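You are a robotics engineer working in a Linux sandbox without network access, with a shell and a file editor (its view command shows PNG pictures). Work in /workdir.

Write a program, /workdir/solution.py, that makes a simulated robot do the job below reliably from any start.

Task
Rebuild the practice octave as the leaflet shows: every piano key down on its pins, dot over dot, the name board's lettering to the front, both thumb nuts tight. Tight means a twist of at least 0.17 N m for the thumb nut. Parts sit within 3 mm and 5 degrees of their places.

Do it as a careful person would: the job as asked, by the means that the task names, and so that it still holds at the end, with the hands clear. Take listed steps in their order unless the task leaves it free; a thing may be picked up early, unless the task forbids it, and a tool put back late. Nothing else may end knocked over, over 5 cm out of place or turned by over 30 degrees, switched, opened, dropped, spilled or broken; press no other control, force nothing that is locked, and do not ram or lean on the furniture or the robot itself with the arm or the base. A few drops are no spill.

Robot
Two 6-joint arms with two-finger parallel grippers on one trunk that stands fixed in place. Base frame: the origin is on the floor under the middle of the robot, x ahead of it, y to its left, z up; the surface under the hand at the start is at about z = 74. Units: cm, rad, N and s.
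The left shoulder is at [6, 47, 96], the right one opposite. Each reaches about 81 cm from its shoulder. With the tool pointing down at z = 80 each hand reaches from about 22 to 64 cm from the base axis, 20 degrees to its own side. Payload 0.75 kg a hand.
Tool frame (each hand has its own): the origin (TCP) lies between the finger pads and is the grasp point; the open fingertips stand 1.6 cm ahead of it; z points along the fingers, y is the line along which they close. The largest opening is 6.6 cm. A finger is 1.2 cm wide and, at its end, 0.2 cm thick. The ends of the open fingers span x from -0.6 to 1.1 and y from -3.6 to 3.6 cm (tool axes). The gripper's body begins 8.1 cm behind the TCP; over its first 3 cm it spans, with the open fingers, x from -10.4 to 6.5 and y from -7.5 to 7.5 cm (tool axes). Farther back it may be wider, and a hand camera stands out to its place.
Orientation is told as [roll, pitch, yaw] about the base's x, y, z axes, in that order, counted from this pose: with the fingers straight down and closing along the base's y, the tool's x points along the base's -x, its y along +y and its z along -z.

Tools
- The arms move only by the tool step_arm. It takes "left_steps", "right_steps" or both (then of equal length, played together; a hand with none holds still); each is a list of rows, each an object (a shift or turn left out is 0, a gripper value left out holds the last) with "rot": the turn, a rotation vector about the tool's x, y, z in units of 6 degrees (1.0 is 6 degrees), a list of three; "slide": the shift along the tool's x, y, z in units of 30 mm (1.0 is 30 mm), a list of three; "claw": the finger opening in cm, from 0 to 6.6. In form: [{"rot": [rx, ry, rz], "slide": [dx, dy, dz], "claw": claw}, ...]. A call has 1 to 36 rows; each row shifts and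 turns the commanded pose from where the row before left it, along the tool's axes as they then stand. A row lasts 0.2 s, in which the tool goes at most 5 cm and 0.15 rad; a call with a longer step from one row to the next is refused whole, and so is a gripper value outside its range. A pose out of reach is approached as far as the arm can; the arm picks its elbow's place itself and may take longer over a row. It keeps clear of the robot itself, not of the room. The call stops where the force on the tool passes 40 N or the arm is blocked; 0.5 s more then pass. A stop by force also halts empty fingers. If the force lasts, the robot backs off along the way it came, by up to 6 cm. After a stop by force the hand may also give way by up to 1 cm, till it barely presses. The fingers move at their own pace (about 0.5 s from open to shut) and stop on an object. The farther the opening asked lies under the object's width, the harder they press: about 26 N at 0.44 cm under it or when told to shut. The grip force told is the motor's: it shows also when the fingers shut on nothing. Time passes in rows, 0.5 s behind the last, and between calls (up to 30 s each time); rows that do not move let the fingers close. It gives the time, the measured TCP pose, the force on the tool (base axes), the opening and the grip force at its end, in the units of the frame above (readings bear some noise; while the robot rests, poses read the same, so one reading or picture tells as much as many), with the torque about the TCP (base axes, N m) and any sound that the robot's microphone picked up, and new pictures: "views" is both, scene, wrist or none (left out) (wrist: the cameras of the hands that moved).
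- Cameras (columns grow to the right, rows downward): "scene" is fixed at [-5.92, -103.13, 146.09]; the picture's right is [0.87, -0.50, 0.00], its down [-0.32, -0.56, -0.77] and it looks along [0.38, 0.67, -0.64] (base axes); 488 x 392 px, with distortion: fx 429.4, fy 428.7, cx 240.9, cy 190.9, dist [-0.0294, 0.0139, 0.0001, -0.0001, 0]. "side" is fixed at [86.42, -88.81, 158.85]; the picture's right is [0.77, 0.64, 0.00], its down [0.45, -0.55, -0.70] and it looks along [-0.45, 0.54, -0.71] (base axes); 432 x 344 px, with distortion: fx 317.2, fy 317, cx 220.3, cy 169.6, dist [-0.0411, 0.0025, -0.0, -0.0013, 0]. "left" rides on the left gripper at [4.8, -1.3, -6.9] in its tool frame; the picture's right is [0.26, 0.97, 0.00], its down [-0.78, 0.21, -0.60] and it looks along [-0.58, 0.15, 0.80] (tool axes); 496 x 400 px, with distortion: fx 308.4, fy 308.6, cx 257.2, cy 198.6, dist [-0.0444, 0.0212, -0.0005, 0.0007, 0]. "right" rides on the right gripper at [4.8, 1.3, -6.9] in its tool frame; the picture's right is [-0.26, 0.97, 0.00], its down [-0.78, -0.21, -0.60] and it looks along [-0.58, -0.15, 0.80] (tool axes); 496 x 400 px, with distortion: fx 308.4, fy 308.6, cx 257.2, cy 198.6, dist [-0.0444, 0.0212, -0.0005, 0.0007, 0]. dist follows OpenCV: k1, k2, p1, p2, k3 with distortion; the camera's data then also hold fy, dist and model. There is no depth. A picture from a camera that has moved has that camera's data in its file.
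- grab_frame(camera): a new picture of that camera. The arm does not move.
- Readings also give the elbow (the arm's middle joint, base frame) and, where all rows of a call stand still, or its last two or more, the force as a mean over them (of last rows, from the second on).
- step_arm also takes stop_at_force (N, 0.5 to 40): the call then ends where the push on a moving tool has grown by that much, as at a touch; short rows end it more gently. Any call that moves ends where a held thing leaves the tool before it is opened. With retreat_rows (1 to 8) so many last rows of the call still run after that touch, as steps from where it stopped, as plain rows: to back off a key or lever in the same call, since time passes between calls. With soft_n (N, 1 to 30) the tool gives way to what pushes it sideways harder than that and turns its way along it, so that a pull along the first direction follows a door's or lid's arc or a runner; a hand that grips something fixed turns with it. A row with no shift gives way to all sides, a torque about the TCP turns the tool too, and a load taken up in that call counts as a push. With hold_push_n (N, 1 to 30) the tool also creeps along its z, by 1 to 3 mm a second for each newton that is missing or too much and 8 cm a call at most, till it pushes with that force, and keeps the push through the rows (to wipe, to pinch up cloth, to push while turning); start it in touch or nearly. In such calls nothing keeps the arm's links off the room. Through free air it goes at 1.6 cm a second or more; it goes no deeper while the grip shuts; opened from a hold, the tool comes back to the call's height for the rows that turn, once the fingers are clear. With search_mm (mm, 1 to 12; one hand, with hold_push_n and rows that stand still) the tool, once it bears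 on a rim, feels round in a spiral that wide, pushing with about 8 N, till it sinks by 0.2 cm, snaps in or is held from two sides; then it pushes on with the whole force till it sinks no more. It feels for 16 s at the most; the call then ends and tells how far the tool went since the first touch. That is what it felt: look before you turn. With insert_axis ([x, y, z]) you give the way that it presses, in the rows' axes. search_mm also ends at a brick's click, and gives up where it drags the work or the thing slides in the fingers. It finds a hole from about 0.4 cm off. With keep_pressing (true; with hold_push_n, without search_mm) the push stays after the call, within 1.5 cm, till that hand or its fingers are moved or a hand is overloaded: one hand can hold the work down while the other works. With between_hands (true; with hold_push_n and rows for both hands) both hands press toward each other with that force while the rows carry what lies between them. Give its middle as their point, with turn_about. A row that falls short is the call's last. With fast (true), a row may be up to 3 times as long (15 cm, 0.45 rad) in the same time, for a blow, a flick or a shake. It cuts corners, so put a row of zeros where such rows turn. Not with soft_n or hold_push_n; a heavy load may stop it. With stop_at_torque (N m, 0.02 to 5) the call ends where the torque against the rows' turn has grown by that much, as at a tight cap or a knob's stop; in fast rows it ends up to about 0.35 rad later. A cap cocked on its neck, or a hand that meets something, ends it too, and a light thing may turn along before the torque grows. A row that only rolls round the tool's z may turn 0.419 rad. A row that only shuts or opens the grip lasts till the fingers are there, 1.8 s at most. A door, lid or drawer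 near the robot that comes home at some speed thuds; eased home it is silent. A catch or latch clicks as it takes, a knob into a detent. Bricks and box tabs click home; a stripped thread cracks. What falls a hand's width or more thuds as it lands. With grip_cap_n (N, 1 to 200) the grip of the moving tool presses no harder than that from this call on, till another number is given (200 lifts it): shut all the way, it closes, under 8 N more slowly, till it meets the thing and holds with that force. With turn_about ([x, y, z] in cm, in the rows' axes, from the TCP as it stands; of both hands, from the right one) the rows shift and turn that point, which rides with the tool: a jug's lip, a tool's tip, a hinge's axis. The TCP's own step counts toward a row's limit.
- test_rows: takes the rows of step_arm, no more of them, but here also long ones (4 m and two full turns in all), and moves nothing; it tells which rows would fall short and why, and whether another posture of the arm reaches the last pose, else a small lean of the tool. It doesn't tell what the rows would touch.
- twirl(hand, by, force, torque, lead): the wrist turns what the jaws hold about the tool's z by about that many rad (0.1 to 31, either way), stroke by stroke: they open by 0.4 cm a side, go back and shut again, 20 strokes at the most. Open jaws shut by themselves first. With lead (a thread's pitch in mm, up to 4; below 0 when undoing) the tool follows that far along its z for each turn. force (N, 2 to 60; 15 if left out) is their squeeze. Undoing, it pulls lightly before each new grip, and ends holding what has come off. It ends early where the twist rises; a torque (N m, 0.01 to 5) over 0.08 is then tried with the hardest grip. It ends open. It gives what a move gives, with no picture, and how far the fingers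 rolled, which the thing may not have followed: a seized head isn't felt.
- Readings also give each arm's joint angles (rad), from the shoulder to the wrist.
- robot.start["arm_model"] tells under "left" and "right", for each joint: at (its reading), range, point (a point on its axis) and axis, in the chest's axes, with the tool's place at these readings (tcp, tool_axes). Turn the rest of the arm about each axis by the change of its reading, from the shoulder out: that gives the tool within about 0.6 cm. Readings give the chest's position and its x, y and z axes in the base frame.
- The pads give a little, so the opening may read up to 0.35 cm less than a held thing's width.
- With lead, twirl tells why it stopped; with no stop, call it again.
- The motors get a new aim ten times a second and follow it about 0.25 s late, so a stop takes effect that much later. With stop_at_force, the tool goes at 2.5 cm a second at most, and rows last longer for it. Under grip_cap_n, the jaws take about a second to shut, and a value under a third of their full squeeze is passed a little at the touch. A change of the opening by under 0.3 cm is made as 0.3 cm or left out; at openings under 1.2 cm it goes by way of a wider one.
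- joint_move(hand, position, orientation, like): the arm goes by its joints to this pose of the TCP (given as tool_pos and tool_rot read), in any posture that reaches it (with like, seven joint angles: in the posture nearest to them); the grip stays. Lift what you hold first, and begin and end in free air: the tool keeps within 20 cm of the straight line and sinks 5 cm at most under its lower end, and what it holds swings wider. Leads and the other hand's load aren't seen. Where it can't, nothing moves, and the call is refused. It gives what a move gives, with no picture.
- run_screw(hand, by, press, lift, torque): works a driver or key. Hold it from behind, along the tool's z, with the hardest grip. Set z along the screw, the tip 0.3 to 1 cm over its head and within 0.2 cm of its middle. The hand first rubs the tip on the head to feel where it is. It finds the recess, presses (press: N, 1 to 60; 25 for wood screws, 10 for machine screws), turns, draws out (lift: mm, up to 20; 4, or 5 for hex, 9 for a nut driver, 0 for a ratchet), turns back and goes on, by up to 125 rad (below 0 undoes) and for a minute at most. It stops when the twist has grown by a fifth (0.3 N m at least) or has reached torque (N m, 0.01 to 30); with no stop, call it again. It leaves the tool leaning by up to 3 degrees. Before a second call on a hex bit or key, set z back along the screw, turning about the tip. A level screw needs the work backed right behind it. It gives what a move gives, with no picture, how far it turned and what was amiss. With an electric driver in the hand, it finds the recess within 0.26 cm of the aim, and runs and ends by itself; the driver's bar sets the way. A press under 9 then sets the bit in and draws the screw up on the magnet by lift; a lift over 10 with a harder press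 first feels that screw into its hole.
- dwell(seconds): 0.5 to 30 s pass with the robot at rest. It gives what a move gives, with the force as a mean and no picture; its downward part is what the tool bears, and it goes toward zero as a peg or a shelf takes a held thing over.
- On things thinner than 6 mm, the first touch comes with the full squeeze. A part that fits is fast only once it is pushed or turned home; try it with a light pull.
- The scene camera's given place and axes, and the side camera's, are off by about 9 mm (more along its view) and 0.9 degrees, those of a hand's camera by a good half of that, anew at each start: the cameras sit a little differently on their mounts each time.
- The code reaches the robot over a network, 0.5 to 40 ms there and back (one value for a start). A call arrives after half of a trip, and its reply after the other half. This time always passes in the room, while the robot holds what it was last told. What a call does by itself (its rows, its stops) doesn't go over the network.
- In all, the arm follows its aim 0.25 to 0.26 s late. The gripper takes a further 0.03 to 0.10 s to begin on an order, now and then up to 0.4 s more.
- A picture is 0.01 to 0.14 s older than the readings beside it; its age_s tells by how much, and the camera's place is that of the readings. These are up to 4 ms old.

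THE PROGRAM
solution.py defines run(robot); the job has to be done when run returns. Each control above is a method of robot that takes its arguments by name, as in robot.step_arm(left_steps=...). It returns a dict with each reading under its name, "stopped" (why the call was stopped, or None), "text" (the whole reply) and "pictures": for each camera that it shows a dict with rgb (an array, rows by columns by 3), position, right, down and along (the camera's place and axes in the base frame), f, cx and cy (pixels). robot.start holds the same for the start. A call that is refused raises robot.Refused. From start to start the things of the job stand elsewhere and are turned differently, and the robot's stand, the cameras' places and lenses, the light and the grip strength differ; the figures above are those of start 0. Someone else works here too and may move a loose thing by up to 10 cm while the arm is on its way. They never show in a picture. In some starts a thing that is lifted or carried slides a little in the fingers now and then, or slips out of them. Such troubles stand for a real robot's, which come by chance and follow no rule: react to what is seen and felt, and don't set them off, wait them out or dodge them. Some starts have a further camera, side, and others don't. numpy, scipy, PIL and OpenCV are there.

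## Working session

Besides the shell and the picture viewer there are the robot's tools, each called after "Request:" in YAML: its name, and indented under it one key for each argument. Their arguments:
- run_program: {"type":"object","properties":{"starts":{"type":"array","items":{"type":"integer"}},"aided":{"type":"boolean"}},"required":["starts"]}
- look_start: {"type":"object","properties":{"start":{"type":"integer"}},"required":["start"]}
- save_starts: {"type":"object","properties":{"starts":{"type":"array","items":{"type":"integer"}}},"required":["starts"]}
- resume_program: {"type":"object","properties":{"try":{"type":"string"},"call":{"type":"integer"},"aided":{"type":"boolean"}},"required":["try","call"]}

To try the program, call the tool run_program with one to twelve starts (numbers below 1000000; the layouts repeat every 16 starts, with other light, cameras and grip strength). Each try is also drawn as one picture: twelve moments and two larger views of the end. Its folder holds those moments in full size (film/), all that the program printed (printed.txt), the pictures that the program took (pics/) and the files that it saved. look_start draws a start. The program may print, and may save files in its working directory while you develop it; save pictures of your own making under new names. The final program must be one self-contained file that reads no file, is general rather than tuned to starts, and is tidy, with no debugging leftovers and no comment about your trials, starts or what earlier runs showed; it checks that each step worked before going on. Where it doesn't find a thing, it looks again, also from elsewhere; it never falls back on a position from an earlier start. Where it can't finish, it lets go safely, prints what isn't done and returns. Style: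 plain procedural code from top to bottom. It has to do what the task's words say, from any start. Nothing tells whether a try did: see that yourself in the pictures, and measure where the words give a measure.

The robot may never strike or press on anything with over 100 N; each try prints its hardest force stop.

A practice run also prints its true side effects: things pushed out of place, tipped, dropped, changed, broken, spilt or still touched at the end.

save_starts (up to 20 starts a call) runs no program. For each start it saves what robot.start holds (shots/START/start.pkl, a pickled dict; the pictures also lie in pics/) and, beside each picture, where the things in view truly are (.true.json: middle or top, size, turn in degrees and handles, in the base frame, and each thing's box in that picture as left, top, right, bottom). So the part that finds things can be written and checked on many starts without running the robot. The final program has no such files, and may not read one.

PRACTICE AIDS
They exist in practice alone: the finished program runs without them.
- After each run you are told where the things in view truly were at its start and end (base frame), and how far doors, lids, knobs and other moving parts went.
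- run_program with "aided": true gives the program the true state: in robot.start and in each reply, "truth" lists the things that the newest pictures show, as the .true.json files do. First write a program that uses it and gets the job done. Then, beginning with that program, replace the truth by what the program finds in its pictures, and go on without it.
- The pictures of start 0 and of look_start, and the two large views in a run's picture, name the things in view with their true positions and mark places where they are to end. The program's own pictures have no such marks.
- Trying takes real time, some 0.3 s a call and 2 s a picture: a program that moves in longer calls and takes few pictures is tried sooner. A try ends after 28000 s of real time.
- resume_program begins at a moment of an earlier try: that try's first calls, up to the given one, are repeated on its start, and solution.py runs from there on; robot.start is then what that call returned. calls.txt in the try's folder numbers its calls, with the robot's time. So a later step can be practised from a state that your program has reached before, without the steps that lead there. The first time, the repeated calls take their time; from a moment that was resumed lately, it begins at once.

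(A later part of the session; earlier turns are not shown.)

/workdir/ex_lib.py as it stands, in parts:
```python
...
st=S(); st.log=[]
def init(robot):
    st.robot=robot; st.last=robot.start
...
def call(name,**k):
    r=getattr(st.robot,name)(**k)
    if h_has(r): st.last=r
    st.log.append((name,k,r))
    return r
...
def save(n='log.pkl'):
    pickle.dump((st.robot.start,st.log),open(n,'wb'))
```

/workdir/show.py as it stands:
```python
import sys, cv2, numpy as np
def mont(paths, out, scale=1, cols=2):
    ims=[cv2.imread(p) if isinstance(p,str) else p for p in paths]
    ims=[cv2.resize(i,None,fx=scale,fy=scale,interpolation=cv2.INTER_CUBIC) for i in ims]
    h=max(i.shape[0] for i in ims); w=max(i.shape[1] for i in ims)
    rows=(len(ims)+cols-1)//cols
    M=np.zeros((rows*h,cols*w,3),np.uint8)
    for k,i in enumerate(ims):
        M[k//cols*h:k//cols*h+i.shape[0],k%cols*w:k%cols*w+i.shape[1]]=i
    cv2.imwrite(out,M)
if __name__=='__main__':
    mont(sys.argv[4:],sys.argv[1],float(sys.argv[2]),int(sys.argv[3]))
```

View /workdir/tmp/a.png

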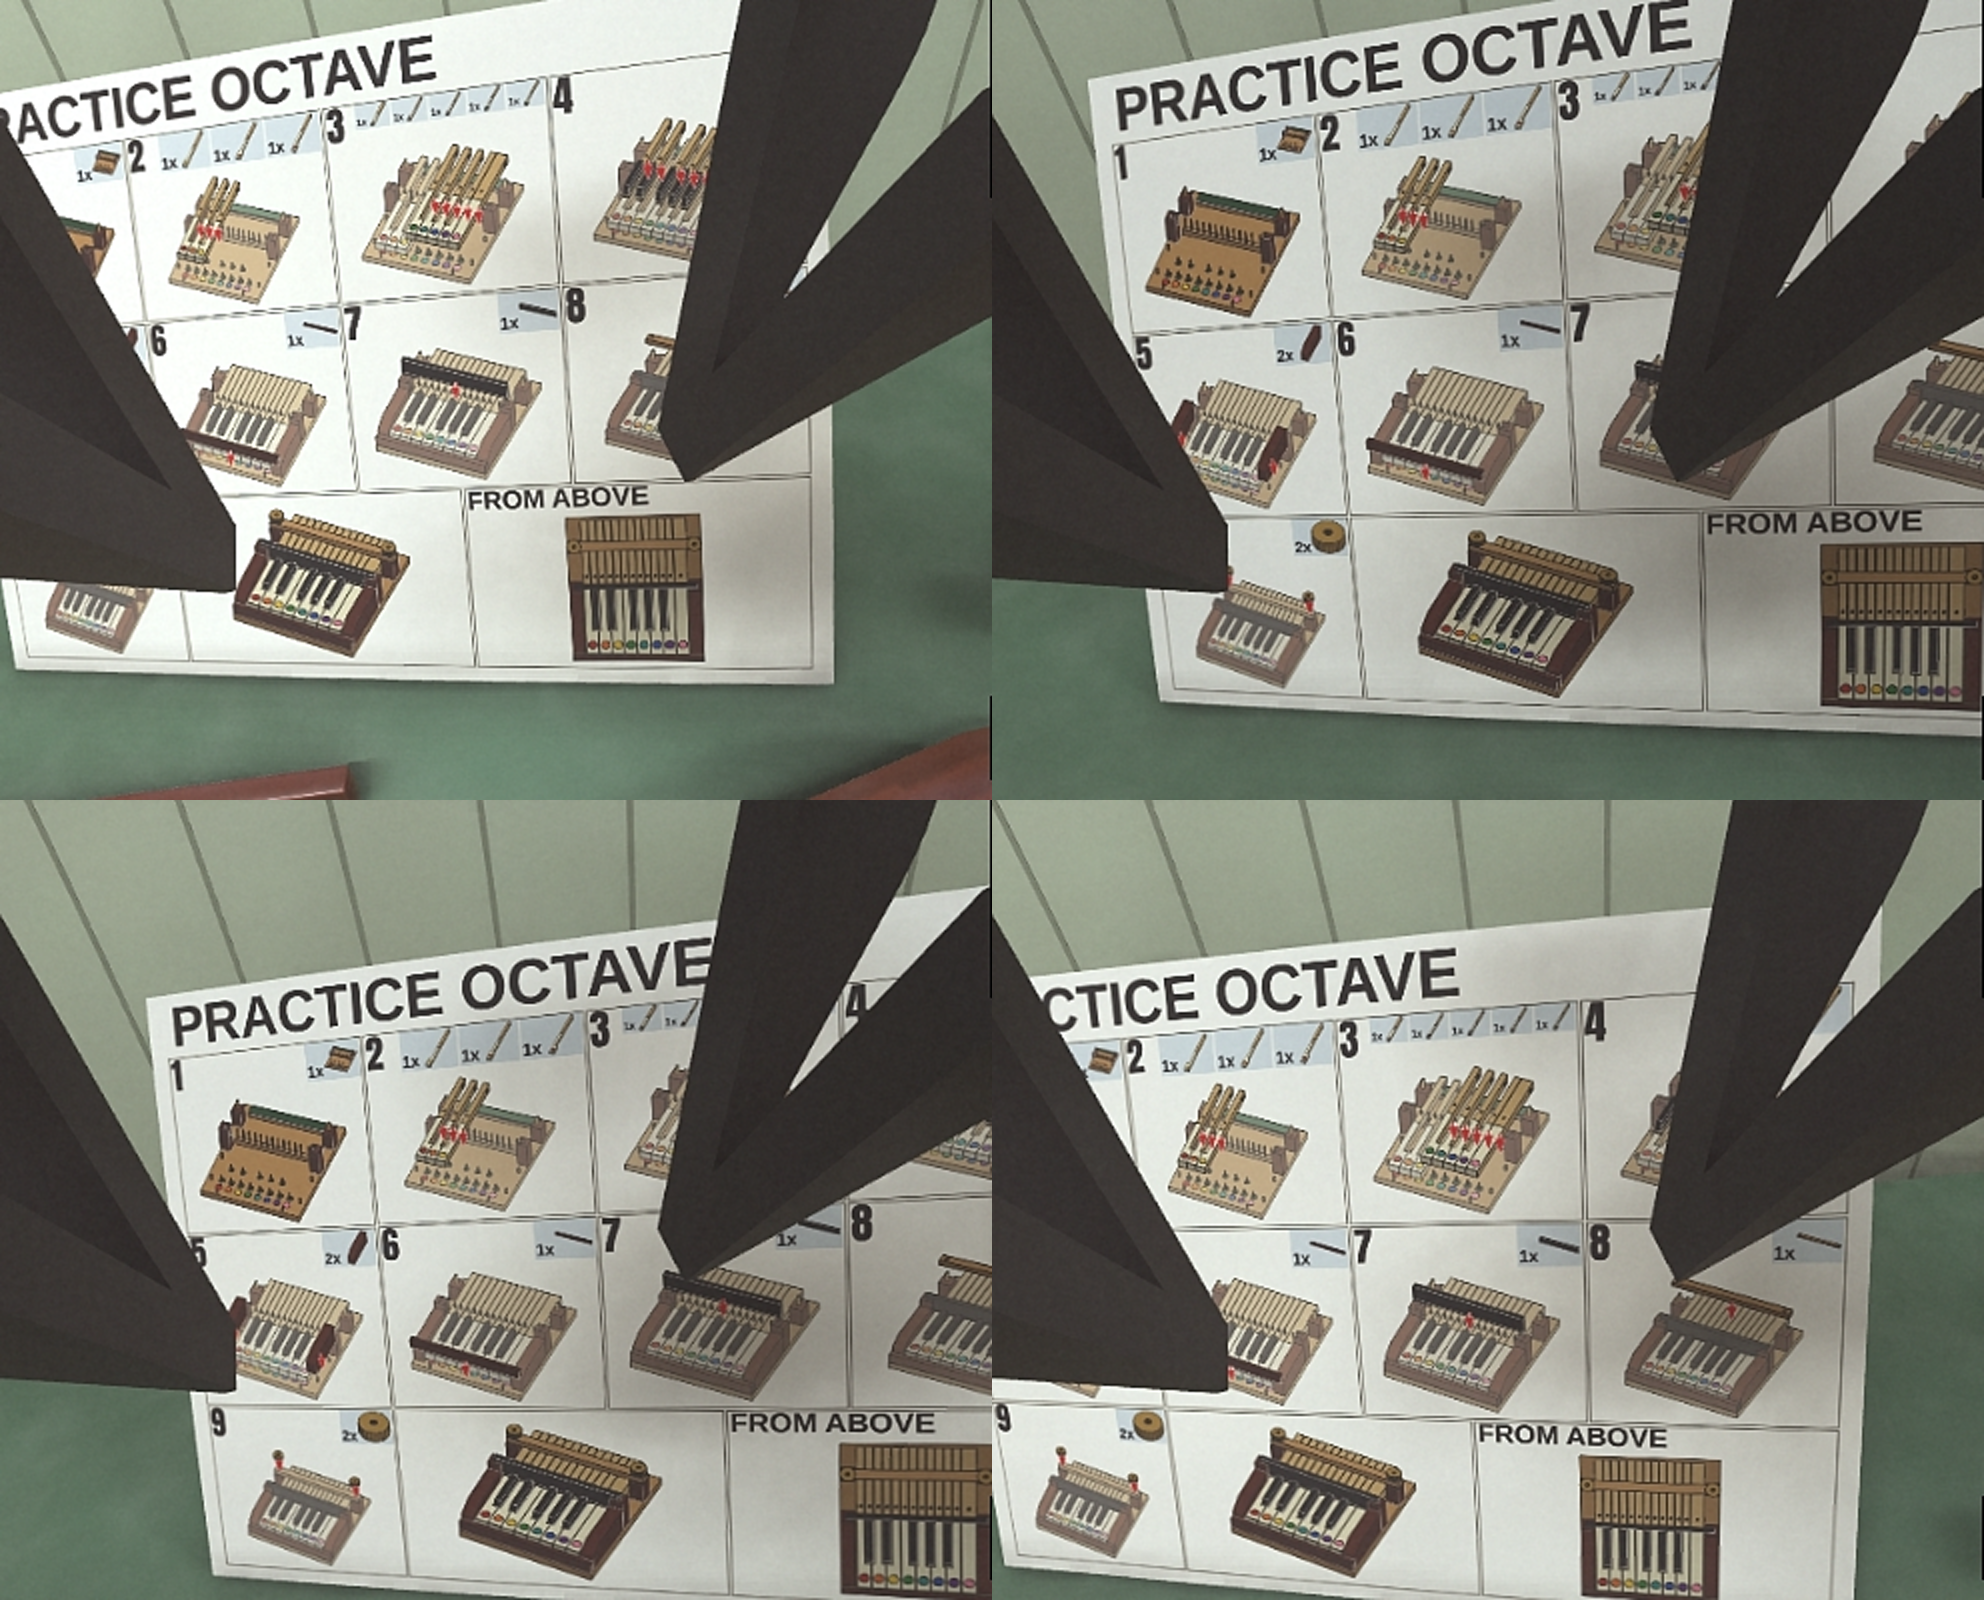

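View /workdir/tmp/b.png

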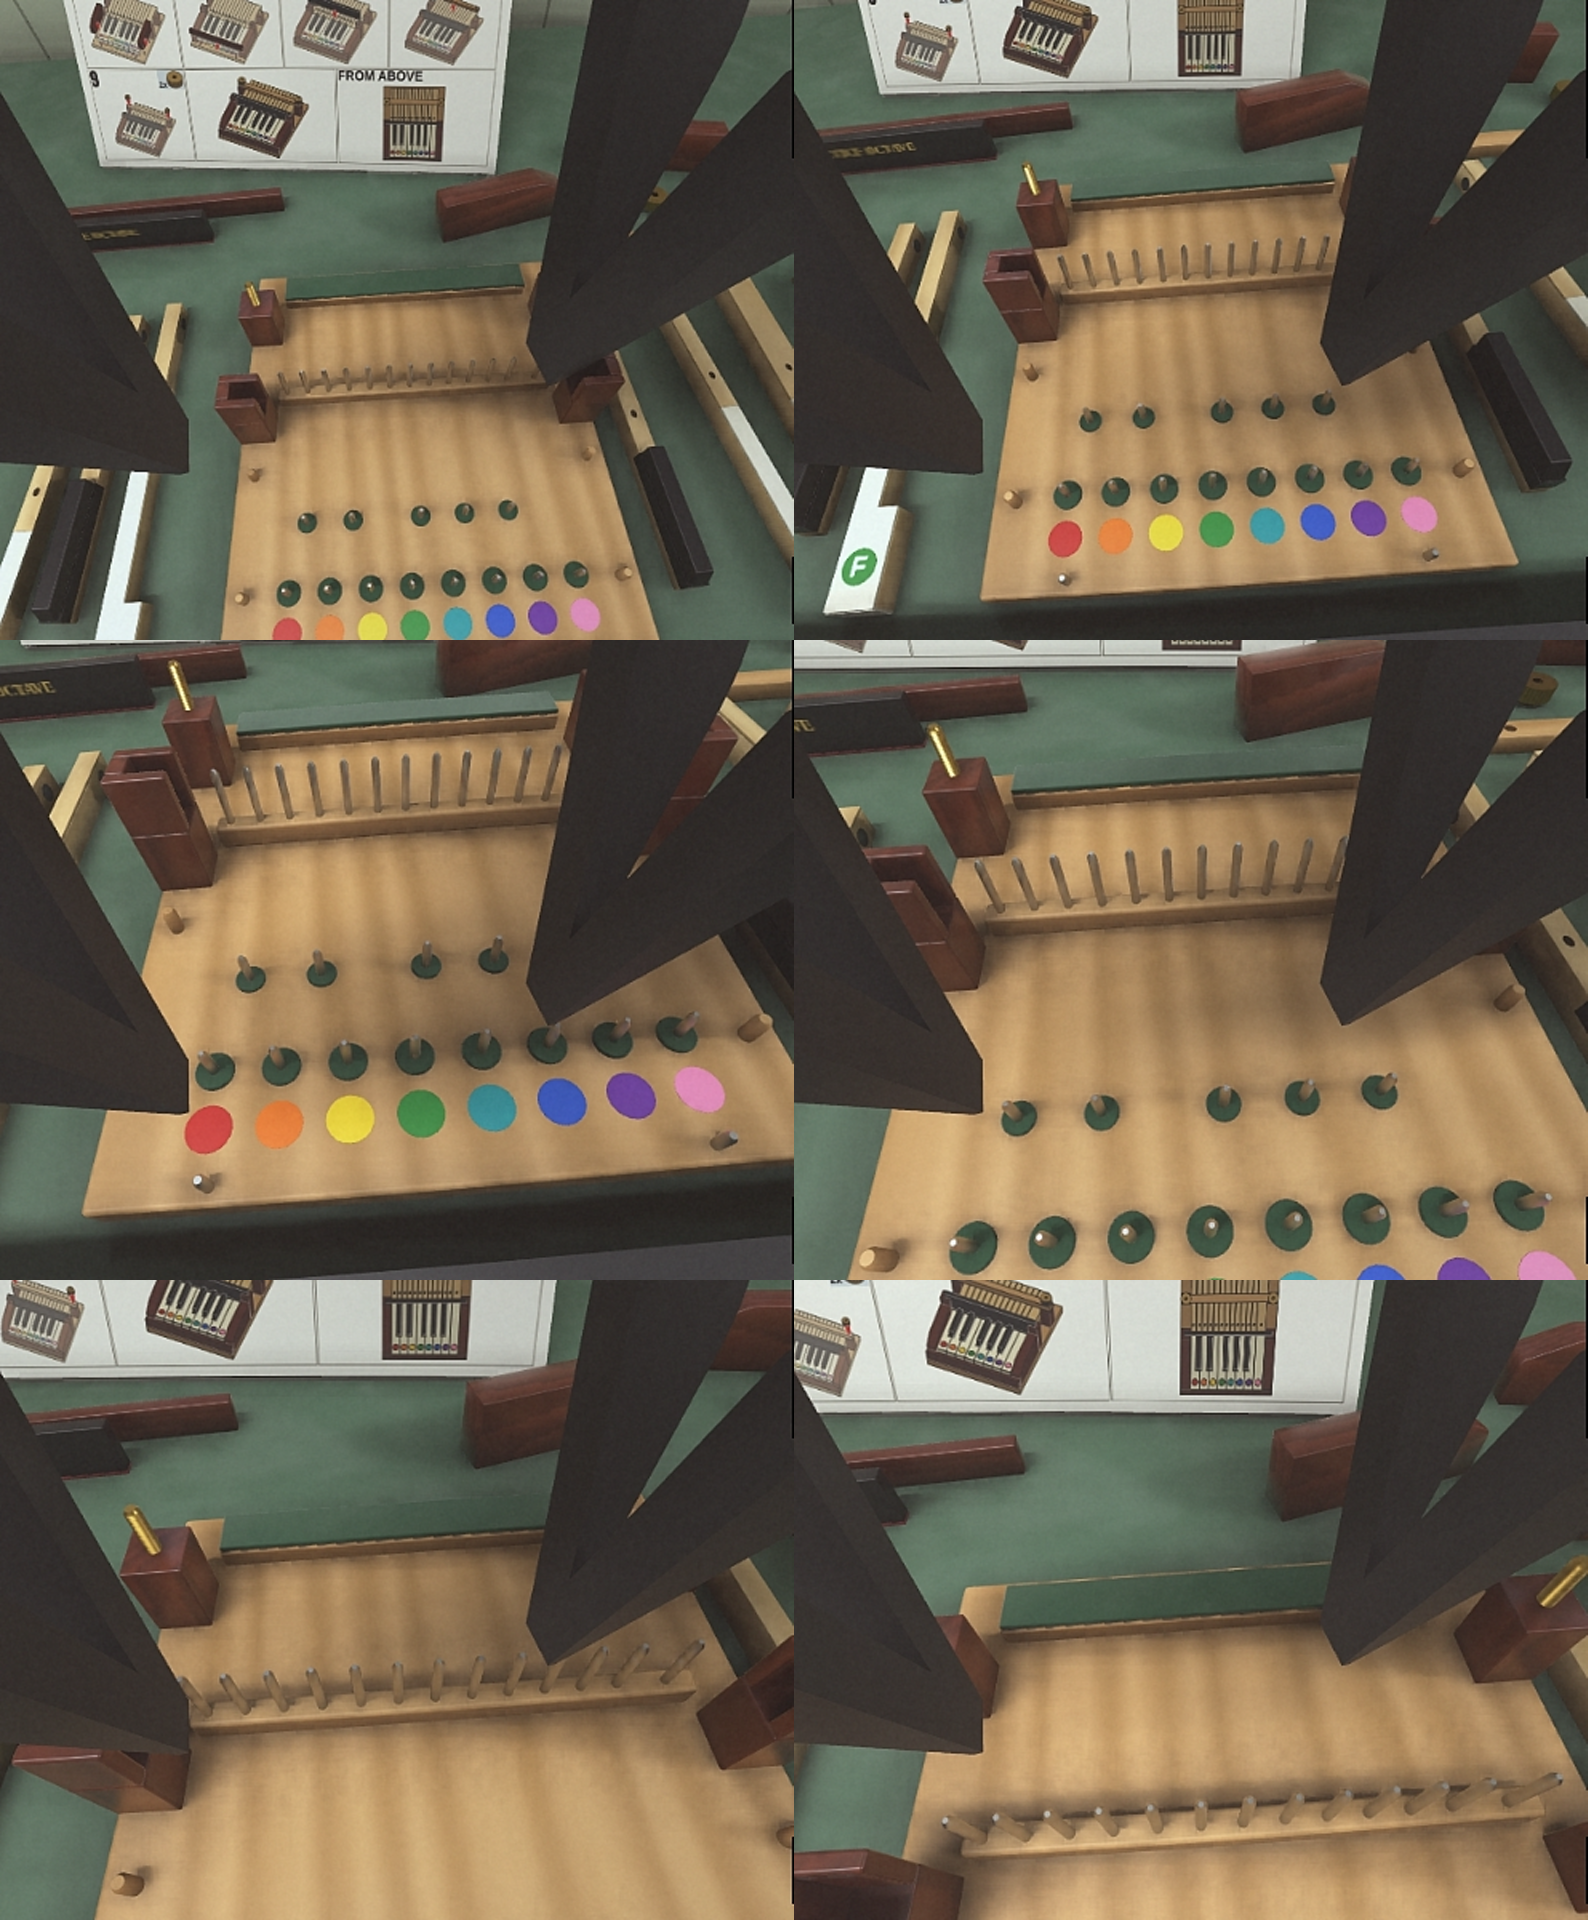

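```bash
cd /workdir
cat > main.py <<'E'
def pr(r,h,tag=''):
    print(tag,r['time_s'],r[h+'_tool_pos'],r[h+'_tool_rot'],r[h+'_joint angles'],r[h+'_contact_force'],r[h+'_moment'])
def run(robot):
    init(robot)
    h='right'
    pr(st.last,h,'start')
    for i in range(3): pr(call('dwell',seconds=1),h,'dwell')
    r=call('step_arm',right_steps=[{}]); pr(r,h,'zero')
    for i in range(3): pr(call('dwell',seconds=1),h,'dwell')
    r=call('step_arm',right_steps=[{'slide':[0,0,1]}]*5); pr(r,h,'down15')
    for i in range(6): pr(call('dwell',seconds=0.5),h,'dwell')
    for i in range(2): pr(call('dwell',seconds=3),h,'dwell')
    for i in range(3): r=call('step_arm',right_steps=[{}]); pr(r,h,'zero')
    for ax in range(3):
      for sg in (1,-1):
        s=[0,0,0]; s[ax]=sg*0.5
        r=call('step_arm',right_steps=[{'slide':s}]); pr(r,h,f'slide{s}')
        for i in range(3): pr(call('dwell',seconds=0.5),h,'dwell')
        pr(call('dwell',seconds=3),h,'dwell3')
        r=call('step_arm',right_steps=[{}]); pr(r,h,'zero')
        r=call('step_arm',right_steps=[{}]*10); pr(r,h,'zero10')
    save()
E
cat ex_lib.py main.py > solution.py; python3 - <<'E'
import json,collections
c=collections.Counter()
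for s in range(16):
    for t in json.load(open(f'shots/{s}/pics/000_scene.true.json'))['things']: c[(t['name'],tuple(t['size']),tuple(t['foot_top_z']))]+=1
print(c)
import pickle
for s in range(16):
    d=pickle.load(open(f'shots/{s}/start.pkl','rb')); p=d['pictures']['right']; q=d['pictures']['left']
    print(s,p['rgb'].shape,p['f'],p['fy'],p['cx'],p['cy'],p['dist'],q['f'],d['arm_model']['right']['point'][1],d['chest position'],d['left_tool_pos'],d['right_tool_pos'],d['right_tool_rot'])
E
```

```text
Counter({('black piano key', (1.2, 21.3, 3.0), (74.0, 77.0)): 80, ('cheek block', (2.4, 12.0, 4.4), (74.0, 78.4)): 32, ('red dot piano key', (2.2, 26.0, 1.8), (74.0, 75.8)): 16, ('orange dot piano key', (2.2, 26.0, 1.8), (74.0, 75.8)): 16, ('yellow dot piano key', (2.2, 26.0, 1.8), (74.0, 75.8)): 16, ('green dot piano key', (2.2, 26.0, 1.8), (74.0, 75.8)): 16, ('teal dot piano key', (2.2, 26.0, 1.8), (74.0, 75.8)): 16, ('blue dot piano key', (2.2, 26.0, 1.8), (74.0, 75.8)): 16, ('purple dot piano key', (2.2, 26.0, 1.8), (74.0, 75.8)): 16, ('pink dot piano key', (2.2, 26.0, 1.8), (74.0, 75.8)): 16, ('front strip', (23.9, 1.1, 2.2), (74.0, 76.2)): 16})
0 (400, 496, 3) 308.4 308.6 257.2 198.6 [-0.0444  0.0212 -0.0005  0.0007  0.    ] 308.4 [6.0, -47.0, 0.0] [-0.01, 0.01, 96.01] [33.52, 11.26, 104.62] [37.12, -19.29, 102.13] [-0.009, 0.009, 0.002]
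1 (400, 496, 3) 308.4 308.6 257.2 198.6 [-0.0444  0.0212 -0.0005  0.0007  0.    ] 308.4 [6.0, -47.0, 0.0] [0.02, -0.01, 95.99] [43.51, 30.14, 103.41] [28.45, -5.39, 106.12] [-0.013, 0.009, 0.004]
2 (400, 496, 3) 308.4 308.6 257.2 198.6 [-0.0444  0.0212 -0.0005  0.0007  0.    ] 308.4 [6.0, -47.0, 0.0] [-0.0, -0.01, 95.98] [45.71, 36.22, 102.7] [27.94, -7.77, 107.5] [-0.009, 0.005, 0.002]
3 (400, 496, 3) 308.4 308.6 257.2 198.6 [-0.0444  0.0212 -0.0005  0.0007  0.    ] 308.4 [6.0, -47.0, 0.0] [0.0, 0.02, 96.0] [38.12, 29.61, 103.56] [34.18, -9.22, 103.6] [-0.011, 0.008, 0.001]
4 (400, 496, 3) 308.4 308.6 257.2 198.6 [-0.0444  0.0212 -0.0005  0.0007  0.    ] 308.4 [6.0, -47.0, 0.0] [-0.01, 0.01, 96.0] [30.75, 38.27, 103.09] [39.8, -59.6, 94.27] [0.012, 0.035, 0.0]
5 (400, 496, 3) 308.4 308.6 257.2 198.6 [-0.0444  0.0212 -0.0005  0.0007  0.    ] 308.4 [6.0, -47.0, 0.0] [-0.0, -0.0, 96.01] [38.11, 25.67, 100.61] [33.55, -11.28, 100.84] [-0.008, 0.007, 0.002]
6 (400, 496, 3) 308.4 308.6 257.2 198.6 [-0.0444  0.0212 -0.0005  0.0007  0.    ] 308.4 [6.0, -47.0, 0.0] [-0.01, -0.0, 96.0] [35.87, 21.52, 99.84] [33.45, -11.58, 103.27] [-0.011, 0.009, 0.002]
7 (400, 496, 3) 308.4 308.6 257.2 198.6 [-0.0444  0.0212 -0.0005  0.0007  0.    ] 308.4 [6.0, -47.0, 0.0] [-0.01, -0.01, 96.01] [34.72, 23.38, 100.02] [34.14, -9.15, 99.87] [-0.009, 0.009, 0.002]
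8 (400, 496, 3) 308.4 308.6 257.2 198.6 [-0.0444  0.0212 -0.0005  0.0007  0.    ] 308.4 [6.0, -47.0, 0.0] [-0.01, 0.0, 96.01] [35.25, 22.51, 101.92] [28.47, -5.7, 107.19] [-0.01, 0.007, 0.002]
9 (400, 496, 3) 308.4 308.6 257.2 198.6 [-0.0444  0.0212 -0.0005  0.0007  0.    ] 308.4 [6.0, -47.0, 0.0] [-0.01, -0.0, 95.98] [36.21, 20.89, 102.63] [28.4, -6.02, 105.4] [-0.011, 0.007, 0.0]
10 (400, 496, 3) 308.4 308.6 257.2 198.6 [-0.0444  0.0212 -0.0005  0.0007  0.    ] 308.4 [6.0, -47.0, 0.0] [0.01, -0.0, 96.0] [44.15, 33.57, 104.17] [34.71, -6.99, 101.41] [-0.011, 0.007, 0.002]
11 (400, 496, 3) 308.4 308.6 257.2 198.6 [-0.0444  0.0212 -0.0005  0.0007  0.    ] 308.4 [6.0, -47.0, 0.0] [0.0, -0.0, 96.0] [36.46, 20.58, 105.58] [34.35, -8.55, 103.17] [-0.012, 0.009, 0.002]
12 (400, 496, 3) 308.4 308.6 257.2 198.6 [-0.0444  0.0212 -0.0005  0.0007  0.    ] 308.4 [6.0, -47.0, 0.0] [0.0, 0.01, 96.0] [28.18, 36.73, 108.18] [35.34, -0.85, 95.6] [-0.014, 0.007, 0.002]
13 (400, 496, 3) 308.4 308.6 257.2 198.6 [-0.0444  0.0212 -0.0005  0.0007  0.    ] 308.4 [6.0, -47.0, 0.0] [-0.0, 0.01, 95.99] [39.03, 35.69, 100.57] [35.25, -2.46, 95.64] [-0.012, 0.009, 0.001]
14 (400, 496, 3) 308.4 308.6 257.2 198.6 [-0.0444  0.0212 -0.0005  0.0007  0.    ] 308.4 [6.0, -47.0, 0.0] [0.0, -0.02, 96.01] [35.0, 22.96, 108.15] [28.66, -4.53, 107.98] [-0.012, 0.007, 0.0]
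15 (400, 496, 3) 308.4 308.6 257.2 198.6 [-0.0444  0.0212 -0.0005  0.0007  0.    ] 308.4 [6.0, -47.0, 0.0] [0.01, -0.0, 96.01] [36.01, 21.32, 104.47] [34.83, -6.58, 102.68] [-0.013, 0.005, 0.0]
```

Request:
run_program:
  starts: [0]

```text
start 0: the program ran to its end; ended at 89 s after 61 calls; force stops 0; side effects: none; picture: runs/003_start0/film.png
truly, at the start (base frame, cm): red dot piano key middle [34.3, -47.0, 74.9], turned -85.0 degrees; orange dot piano key middle [37.2, 6.7, 74.9], turned -91.0 degrees; yellow dot piano key middle [32.8, -57.8, 74.9], turned -92.0 degrees; green dot piano key middle [33.0, -7.0, 74.9], turned -89.0 degrees; teal dot piano key middle [33.5, 16.4, 74.9], turned -92.0 degrees; blue dot piano key middle [33.9, -71.8, 74.9], turned -61.0 degrees; purple dot piano key middle [29.0, 0.6, 74.9], turned -91.0 degrees; pink dot piano key middle [34.5, -52.1, 74.9], turned -90.0 degrees; black piano key middle [36.6, 11.0, 75.5], turned -90.0 degrees; black piano key middle [34.3, -3.2, 75.5], turned -90.0 degrees; black piano key middle [34.1, -39.8, 75.5], turned -89.0 degrees; black piano key middle [36.0, -62.2, 75.5], turned -90.0 degrees; black piano key middle [34.1, 22.9, 75.5], turned -80.0 degrees; cheek block middle [54.9, -34.6, 76.2], turned 14.0 degrees; cheek block middle [62.0, -51.5, 76.2], turned 170.0 degrees; front strip middle [58.0, -2.3, 75.1], turned -88.0 degrees
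truly, at the end (base frame, cm): red dot piano key middle [34.3, -47.0, 74.9], turned -85.0 degrees; orange dot piano key middle [37.2, 6.7, 74.9], turned -91.0 degrees; yellow dot piano key middle [32.8, -57.8, 74.9], turned -92.0 degrees; green dot piano key middle [33.0, -7.0, 74.9], turned -89.0 degrees; teal dot piano key middle [33.5, 16.4, 74.9], turned -92.0 degrees; blue dot piano key middle [33.9, -71.8, 74.9], turned -61.0 degrees; purple dot piano key middle [29.0, 0.6, 74.9], turned -91.0 degrees; pink dot piano key middle [34.5, -52.1, 74.9], turned -90.0 degrees; black piano key middle [36.6, 11.0, 75.5], turned -90.0 degrees; black piano key middle [34.3, -3.2, 75.5], turned -90.0 degrees; black piano key middle [34.1, -39.8, 75.5], turned -89.0 degrees; black piano key middle [36.0, -62.2, 75.5], turned -90.0 degrees; black piano key middle [34.1, 22.9, 75.5], turned -80.0 degrees; cheek block middle [54.9, -34.6, 76.2], turned 14.0 degrees; cheek block middle [62.0, -51.5, 76.2], turned 170.0 degrees; front strip middle [58.0, -2.3, 75.1], turned -88.0 degrees
 1.063, 0.733] [6.8, 5.6, 0.0] [-0.19, 0.17, -0.04]
dwell3 65.2 [36.9, -19.38, 86.62] [-0.021, 0.017, 0.0] [0.731, 0.363, 0.0, 1.745, -0.003, 1.061, 0.733] [5.6, 4.3, -1.2] [-0.11, 0.11, -0.04]
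zero 65.9 [36.9, -19.39, 86.62] [-0.021, 0.017, 0.0] [0.731, 0.363, 0.0, 1.745, -0.003, 1.061, 0.733] [4.9, 4.2, -2.2] [-0.12, 0.11, -0.03]
zero10 68.4 [36.89, -19.41, 86.63] [-0.021, 0.017, -0.002] [0.731, 0.361, 0.0, 1.747, -0.003, 1.061, 0.733] [5.4, 4.1, -1.1] [-0.12, 0.13, -0.01]
slide[0, 0, 0.5] 69.2 [37.16, -19.19, 86.32] [-0.002, -0.003, 0.0] [0.73, 0.361, 0.0, 1.759, -0.003, 1.023, 0.731] [1.9, 2.1, 4.5] [-0.19, 0.21, 0.01]
dwell 70.2 [37.15, -19.2, 86.28] [-0.002, -0.003, 0.0] [0.73, 0.361, 0.0, 1.759, -0.003, 1.021, 0.731] [1.9, 2.7, 3.5] [-0.19, 0.16, -0.03]
dwell 71.2 [37.14, -19.22, 86.27] [-0.004, -0.002, 0.0] [0.73, 0.361, 0.0, 1.761, -0.003, 1.021, 0.731] [1.0, 2.2, 3.1] [-0.17, 0.19, -0.03]
dwell 72.2 [37.13, -19.24, 86.24] [-0.004, -0.002, 0.0] [0.73, 0.361, 0.0, 1.761, -0.003, 1.021, 0.731] [1.6, 1.5, 3.7] [-0.16, 0.2, -0.01]
dwell3 75.7 [37.08, -19.28, 86.17] [-0.005, 0.0, 0.0] [0.73, 0.363, 0.0, 1.763, -0.003, 1.019, 0.731] [0.2, 0.7, 3.2] [-0.13, 0.13, -0.02]
zero 76.4 [37.07, -19.29, 86.16] [-0.005, 0.0, 0.0] [0.73, 0.363, 0.0, 1.763, -0.003, 1.019, 0.731] [-0.5, 0.2, 3.2] [-0.12, 0.15, -0.02]
zero10 78.9 [37.08, -19.33, 86.1] [-0.005, 0.0, -0.002] [0.73, 0.363, 0.0, 1.765, -0.003, 1.019, 0.731] [0.6, -0.4, 2.8] [-0.13, 0.09, -0.05]
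slide[0, 0, -0.5] 79.6 [36.71, -19.63, 86.25] [-0.024, 0.021, -0.002] [0.73, 0.363, 0.0, 1.758, -0.003, 1.052, 0.731] [-3.0, -3.8, -5.4] [0.18, -0.18, -0.03]
dwell 80.7 [36.73, -19.59, 86.32] [-0.024, 0.021, -0.002] [0.73, 0.363, 0.0, 1.756, -0.003, 1.054, 0.731] [-2.2, -2.1, -4.6] [0.18, -0.14, 0.01]
dwell 81.7 [36.76, -19.57, 86.36] [-0.023, 0.021, -0.002] [0.73, 0.363, 0.0, 1.756, -0.003, 1.054, 0.731] [-1.7, -1.5, -3.6] [0.17, -0.18, -0.01]
dwell 82.7 [36.8, -19.58, 86.39] [-0.023, 0.021, -0.002] [0.73, 0.363, 0.0, 1.754, -0.003, 1.056, 0.731] [-1.9, -0.7, -3.4] [0.15, -0.17, -0.03]
dwell3 86.2 [36.82, -19.52, 86.48] [-0.021, 0.018, -0.002] [0.73, 0.361, 0.0, 1.752, -0.003, 1.056, 0.731] [-0.3, -0.1, -2.7] [0.13, -0.16, -0.01]
zero 86.9 [36.83, -19.52, 86.5] [-0.021, 0.018, -0.002] [0.73, 0.361, 0.0, 1.752, -0.003, 1.056, 0.731] [-0.7, 0.0, -2.3] [0.14, -0.12, -0.02]
zero10 89.4 [36.89, -19.49, 86.55] [-0.019, 0.018, -0.002] [0.73, 0.361, 0.0, 1.751, -0.003, 1.056, 0.731] [0.1, 0.3, -2.7] [0.11, -0.09, -0.02]
```

```bash
cd /workdir; head -52 runs/003_start0/printed.txt | sed 's/, / /g' | cut -c1-150
```

```text
start 0.0 [37.12 -19.29 102.13] [-0.009 0.009 0.002] [0.728 0.206 0.0 1.431 0.0 1.515 0.726] [0.5 0.3 -0.2] [0.0 0.02 0.01]
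dwell 1.5 [37.14 -19.29 102.14] [-0.009 0.007 0.002] [0.728 0.208 0.0 1.431 -0.002 1.515 0.726] [-2.1 -1.9 -2.4] [0.13 -0.09 0.02]
dwell 3.0 [37.14 -19.29 102.15] [-0.009 0.007 0.002] [0.728 0.208 0.0 1.431 -0.002 1.515 0.726] [-1.4 -1.5 -1.5] [0.1 -0.06 0.04]
dwell 4.5 [37.14 -19.28 102.16] [-0.009 0.007 0.002] [0.728 0.208 0.0 1.431 -0.002 1.517 0.726] [-2.5 -1.8 -2.0] [0.11 -0.04 -0.01]
zero 5.3 [37.14 -19.28 102.16] [-0.009 0.007 0.002] [0.728 0.208 0.0 1.431 -0.002 1.517 0.726] [-0.5 -2.1 -1.4] [0.1 -0.05 0.0]
dwell 6.8 [37.14 -19.27 102.17] [-0.009 0.007 0.002] [0.728 0.208 0.0 1.429 -0.002 1.517 0.726] [0.0 -2.1 -1.2] [0.09 -0.02 0.0]
dwell 8.3 [37.14 -19.27 102.17] [-0.009 0.007 0.002] [0.728 0.208 0.0 1.429 -0.002 1.517 0.726] [-1.0 -0.6 -0.7] [0.07 -0.02 0.02]
dwell 9.8 [37.14 -19.26 102.18] [-0.009 0.007 0.003] [0.728 0.208 0.0 1.429 -0.002 1.517 0.726] [-0.8 -2.2 0.2] [0.09 -0.04 -0.01]
down15 11.3 [37.23 -19.27 88.04] [-0.002 -0.003 0.002] [0.728 0.332 0.0 1.74 -0.003 1.068 0.726] [2.0 1.6 3.7] [-0.14 0.22 0.0]
dwell 12.3 [37.22 -19.27 87.91] [-0.002 -0.003 0.002] [0.728 0.335 0.0 1.74 -0.003 1.065 0.726] [1.6 0.9 3.3] [-0.12 0.22 0.01]
dwell 13.3 [37.19 -19.28 87.88] [-0.002 -0.003 0.002] [0.728 0.335 0.0 1.742 -0.003 1.065 0.726] [1.6 1.5 3.9] [-0.18 0.21 0.08]
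dwell 14.3 [37.18 -19.28 87.84] [-0.002 -0.002 0.002] [0.728 0.335 0.0 1.742 -0.003 1.065 0.726] [1.1 0.6 3.9] [-0.19 0.19 0.01]
dwell 15.3 [37.16 -19.28 87.81] [-0.003 -0.002 0.002] [0.728 0.335 0.0 1.742 -0.003 1.065 0.726] [1.3 0.0 3.4] [-0.16 0.16 0.01]
dwell 16.3 [37.15 -19.29 87.79] [-0.003 -0.002 0.002] [0.728 0.335 0.0 1.744 -0.003 1.065 0.726] [0.4 0.0 3.7] [-0.14 0.17 0.02]
dwell 17.3 [37.13 -19.28 87.78] [-0.003 -0.002 0.004] [0.73 0.337 0.0 1.744 -0.003 1.065 0.726] [1.1 0.0 3.0] [-0.12 0.15 -0.01]
dwell 20.9 [37.1 -19.3 87.69] [-0.005 0.0 0.003] [0.73 0.337 0.0 1.745 -0.003 1.063 0.726] [0.2 0.5 2.4] [-0.08 0.12 0.01]
dwell 24.4 [37.07 -19.31 87.64] [-0.005 0.002 0.003] [0.73 0.337 0.0 1.745 -0.003 1.063 0.726] [-0.7 -1.0 2.1] [-0.1 0.13 0.01]
zero 25.1 [37.06 -19.33 87.63] [-0.005 0.002 0.003] [0.73 0.337 0.0 1.745 -0.003 1.063 0.728] [-0.6 -1.3 1.5] [-0.03 0.09 -0.01]
zero 25.8 [37.05 -19.33 87.62] [-0.005 0.002 0.003] [0.73 0.339 0.0 1.745 -0.003 1.063 0.728] [-1.1 -1.1 2.1] [-0.07 0.08 0.05]
zero 26.5 [37.05 -19.33 87.61] [-0.005 0.002 0.003] [0.73 0.339 0.0 1.745 -0.003 1.063 0.728] [-0.6 -1.2 1.2] [-0.02 0.06 -0.02]
slide[0.5 0 0] 27.2 [35.6 -19.43 86.58] [-0.023 0.019 0.002] [0.75 0.339 0.0 1.787 -0.003 1.045 0.749] [6.8 7.6 -1.7] [-0.17 0.19 0.02]
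dwell 28.2 [35.5 -19.44 86.5] [-0.024 0.021 0.002] [0.752 0.337 0.0 1.791 -0.003 1.045 0.75] [8.1 6.8 -1.9] [-0.11 0.16 0.03]
dwell 29.2 [35.48 -19.45 86.5] [-0.024 0.021 0.002] [0.752 0.337 0.0 1.791 -0.003 1.045 0.75] [7.6 7.3 -2.0] [-0.14 0.13 0.01]
dwell 30.2 [35.47 -19.45 86.51] [-0.024 0.021 0.003] [0.754 0.337 0.0 1.792 -0.003 1.045 0.75] [6.8 6.0 -2.3] [-0.14 0.13 -0.01]
dwell3 33.8 [35.43 -19.46 86.52] [-0.024 0.021 0.003] [0.754 0.335 0.0 1.794 -0.003 1.044 0.752] [5.7 5.2 -1.5] [-0.09 0.1 0.03]
zero 34.5 [35.42 -19.46 86.52] [-0.024 0.021 0.003] [0.754 0.335 0.0 1.794 -0.003 1.044 0.752] [5.5 5.0 -1.5] [-0.08 0.11 0.0]
zero10 37.0 [35.4 -19.46 86.54] [-0.023 0.019 0.003] [0.754 0.333 0.0 1.796 -0.003 1.044 0.752] [4.2 3.4 -2.8] [-0.08 0.12 -0.03]
slide[-0.5 0 0] 37.7 [36.73 -19.4 87.44] [-0.007 0.002 0.0] [0.733 0.333 0.0 1.759 -0.003 1.056 0.735] [-7.6 -5.9 0.4] [0.19 -0.18 -0.04]
dwell 38.7 [36.78 -19.37 87.51] [-0.007 0.002 0.0] [0.733 0.333 0.0 1.758 -0.003 1.056 0.733] [-7.0 -5.3 0.2] [0.14 -0.18 0.0]
dwell 39.7 [36.8 -19.36 87.52] [-0.005 0.002 0.0] [0.733 0.335 0.0 1.756 -0.003 1.056 0.733] [-7.4 -6.4 -0.3] [0.16 -0.21 -0.04]
dwell 40.7 [36.82 -19.35 87.53] [-0.005 0.002 0.0] [0.733 0.335 0.0 1.756 -0.003 1.056 0.733] [-6.5 -4.5 -0.7] [0.14 -0.13 -0.03]
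dwell3 44.2 [36.9 -19.32 87.55] [-0.005 0.0 0.0] [0.731 0.335 0.0 1.752 -0.003 1.058 0.733] [-4.8 -3.2 0.7] [0.11 -0.12 -0.01]
zero 45.0 [36.91 -19.32 87.55] [-0.005 0.0 0.0] [0.731 0.335 0.0 1.752 -0.003 1.058 0.733] [-4.5 -4.3 -0.3] [0.13 -0.14 -0.02]
zero10 47.5 [36.94 -19.31 87.55] [-0.005 0.0 -0.002] [0.731 0.337 0.0 1.752 -0.003 1.058 0.733] [-3.4 -3.3 0.6] [0.1 -0.09 -0.04]
slide[0 0.5 0] 48.2 [36.9 -18.14 87.41] [-0.007 0.002 0.003] [0.752 0.361 0.0 1.716 -0.003 1.07 0.75] [-7.9 -8.0 -0.2] [0.22 -0.2 0.01]
dwell 49.2 [36.93 -18.09 87.42] [-0.007 0.002 0.003] [0.754 0.363 0.0 1.714 -0.003 1.072 0.752] [-6.9 -8.1 -0.5] [0.19 -0.18 -0.01]
dwell 50.2 [36.93 -18.06 87.43] [-0.005 0.002 0.003] [0.754 0.363 0.0 1.712 -0.003 1.072 0.752] [-6.4 -6.8 -0.5] [0.17 -0.19 0.02]
dwell 51.2 [36.94 -18.04 87.45] [-0.005 0.002 0.003] [0.754 0.363 0.0 1.712 -0.003 1.072 0.752] [-5.4 -6.5 -0.6] [0.14 -0.14 0.03]
dwell3 54.7 [36.99 -17.97 87.48] [-0.005 0.0 0.003] [0.754 0.365 0.0 1.71 -0.003 1.072 0.752] [-5.3 -6.0 0.1] [0.14 -0.17 0.02]
zero 55.4 [37.0 -17.96 87.48] [-0.005 0.0 0.003] [0.754 0.365 0.0 1.709 -0.003 1.072 0.752] [-4.2 -4.1 0.9] [0.14 -0.13 0.03]
zero10 58.0 [37.01 -17.93 87.48] [-0.005 0.0 0.003] [0.754 0.365 0.0 1.709 -0.003 1.073 0.752] [-4.1 -4.0 0.3] [0.14 -0.09 0.02]
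slide[0 -0.5 0] 58.7 [36.95 -19.2 86.72] [-0.019 0.015 0.0] [0.733 0.365 0.0 1.738 -0.003 1.065 0.733] [7.0 7.0 -0.7] [-0.21 0.18 -0.04]
dwell 59.7 [36.93 -19.33 86.65] [-0.021 0.017 0.0] [0.731 0.365 0.0 1.742 -0.003 1.063 0.733] [6.9 6.1 -0.9] [-0.21 0.23 -0.04]
dwell 60.7 [36.92 -19.35 86.64] [-0.021 0.017 0.0] [0.731 0.365 0.0 1.744 -0.003 1.063 0.733] [5.5 6.1 -0.3] [-0.15 0.19 0.0]
dwell 61.7 [36.91 -19.36 86.64] [-0.021 0.017 0.0] [0.731 0.363 0.0 1.744 -0.003 1.063 0.733] [6.8 5.6 0.0] [-0.19 0.17 -0.04]
dwell3 65.2 [36.9 -19.38 86.62] [-0.021 0.017 0.0] [0.731 0.363 0.0 1.745 -0.003 1.061 0.733] [5.6 4.3 -1.2] [-0.11 0.11 -0.04]
zero 65.9 [36.9 -19.39 86.62] [-0.021 0.017 0.0] [0.731 0.363 0.0 1.745 -0.003 1.061 0.733] [4.9 4.2 -2.2] [-0.12 0.11 -0.03]
zero10 68.4 [36.89 -19.41 86.63] [-0.021 0.017 -0.002] [0.731 0.361 0.0 1.747 -0.003 1.061 0.733] [5.4 4.1 -1.1] [-0.12 0.13 -0.01]
slide[0 0 0.5] 69.2 [37.16 -19.19 86.32] [-0.002 -0.003 0.0] [0.73 0.361 0.0 1.759 -0.003 1.023 0.731] [1.9 2.1 4.5] [-0.19 0.21 0.01]
dwell 70.2 [37.15 -19.2 86.28] [-0.002 -0.003 0.0] [0.73 0.361 0.0 1.759 -0.003 1.021 0.731] [1.9 2.7 3.5] [-0.19 0.16 -0.03]
dwell 71.2 [37.14 -19.22 86.27] [-0.004 -0.002 0.0] [0.73 0.361 0.0 1.761 -0.003 1.021 0.731] [1.0 2.2 3.1] [-0.17 0.19 -0.03]
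dwell 72.2 [37.13 -19.24 86.24] [-0.004 -0.002 0.0] [0.73 0.361 0.0 1.761 -0.003 1.021 0.731] [1.6 1.5 3.7] [-0.16 0.2 -0.01]
```

```bash
cd /workdir; cat > ortho.py <<'E'
import numpy as np, cv2, pickle, json
from show import mont
def proj(p,X):
    R=np.array([p['right'],p['down'],p['along']]); Xc=(X-np.array(p['position']))@R.T
    x=Xc[...,0]/Xc[...,2]; y=Xc[...,1]/Xc[...,2]; k1,k2,p1,p2,k3=p['dist']; r=x*x+y*y
    d=1+k1*r+k2*r*r
    return np.stack([p['f']*(x*d+2*p1*x*y+p2*(r+2*x*x))+p['cx'],p['fy']*(y*d+p1*(r+2*y*y)+2*p2*x*y)+p['cy']],-1)
def ortho(p,s=5,z=75):
    xs=np.arange(88,14,-1/s); ys=np.arange(58,-85,-1/s)
    X=np.stack([*np.meshgrid(xs,ys,indexing='ij'),np.full((len(xs),len(ys)),z)],-1)
    uv=proj(p,X).astype(np.float32)
    im=cv2.remap(p['rgb'][...,::-1].copy(),uv[...,0],uv[...,1],cv2.INTER_CUBIC)
    return im
if __name__=='__main__':
    ims=[]
    for st in range(16):
        d=pickle.load(open(f'shots/{st}/start.pkl','rb'))
        s=4.5
        a=ortho(d['pictures']['scene'],s); b=ortho(d['pictures']['side'],s)
        def dark(i): 
            f=cv2.blur(i,(9,9)).astype(int); return (f.max(2)<85)&(f[...,1]-f[...,2]<6)
        m=dark(a)&~dark(b); m=cv2.morphologyEx(m.astype(np.uint8),cv2.MORPH_OPEN,np.ones((13,13)));m=cv2.dilate(m,np.ones((15,15)))>0
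        a[m]=b[m]
        for y in (47,-47):
            for r in (59,74): cv2.circle(a,(int((58-y)*s),int((88-6)*s)),int(r*s),(255,255,0) if r<60 else (0,0,255),1)
        cv2.putText(a,str(st),(5,25),0,0.9,(255,255,255),2)
        ims.append(a)
    mont(ims,'tmp/a.png',1,3)
E
python3 ortho.py
```

```text
(no output)
```

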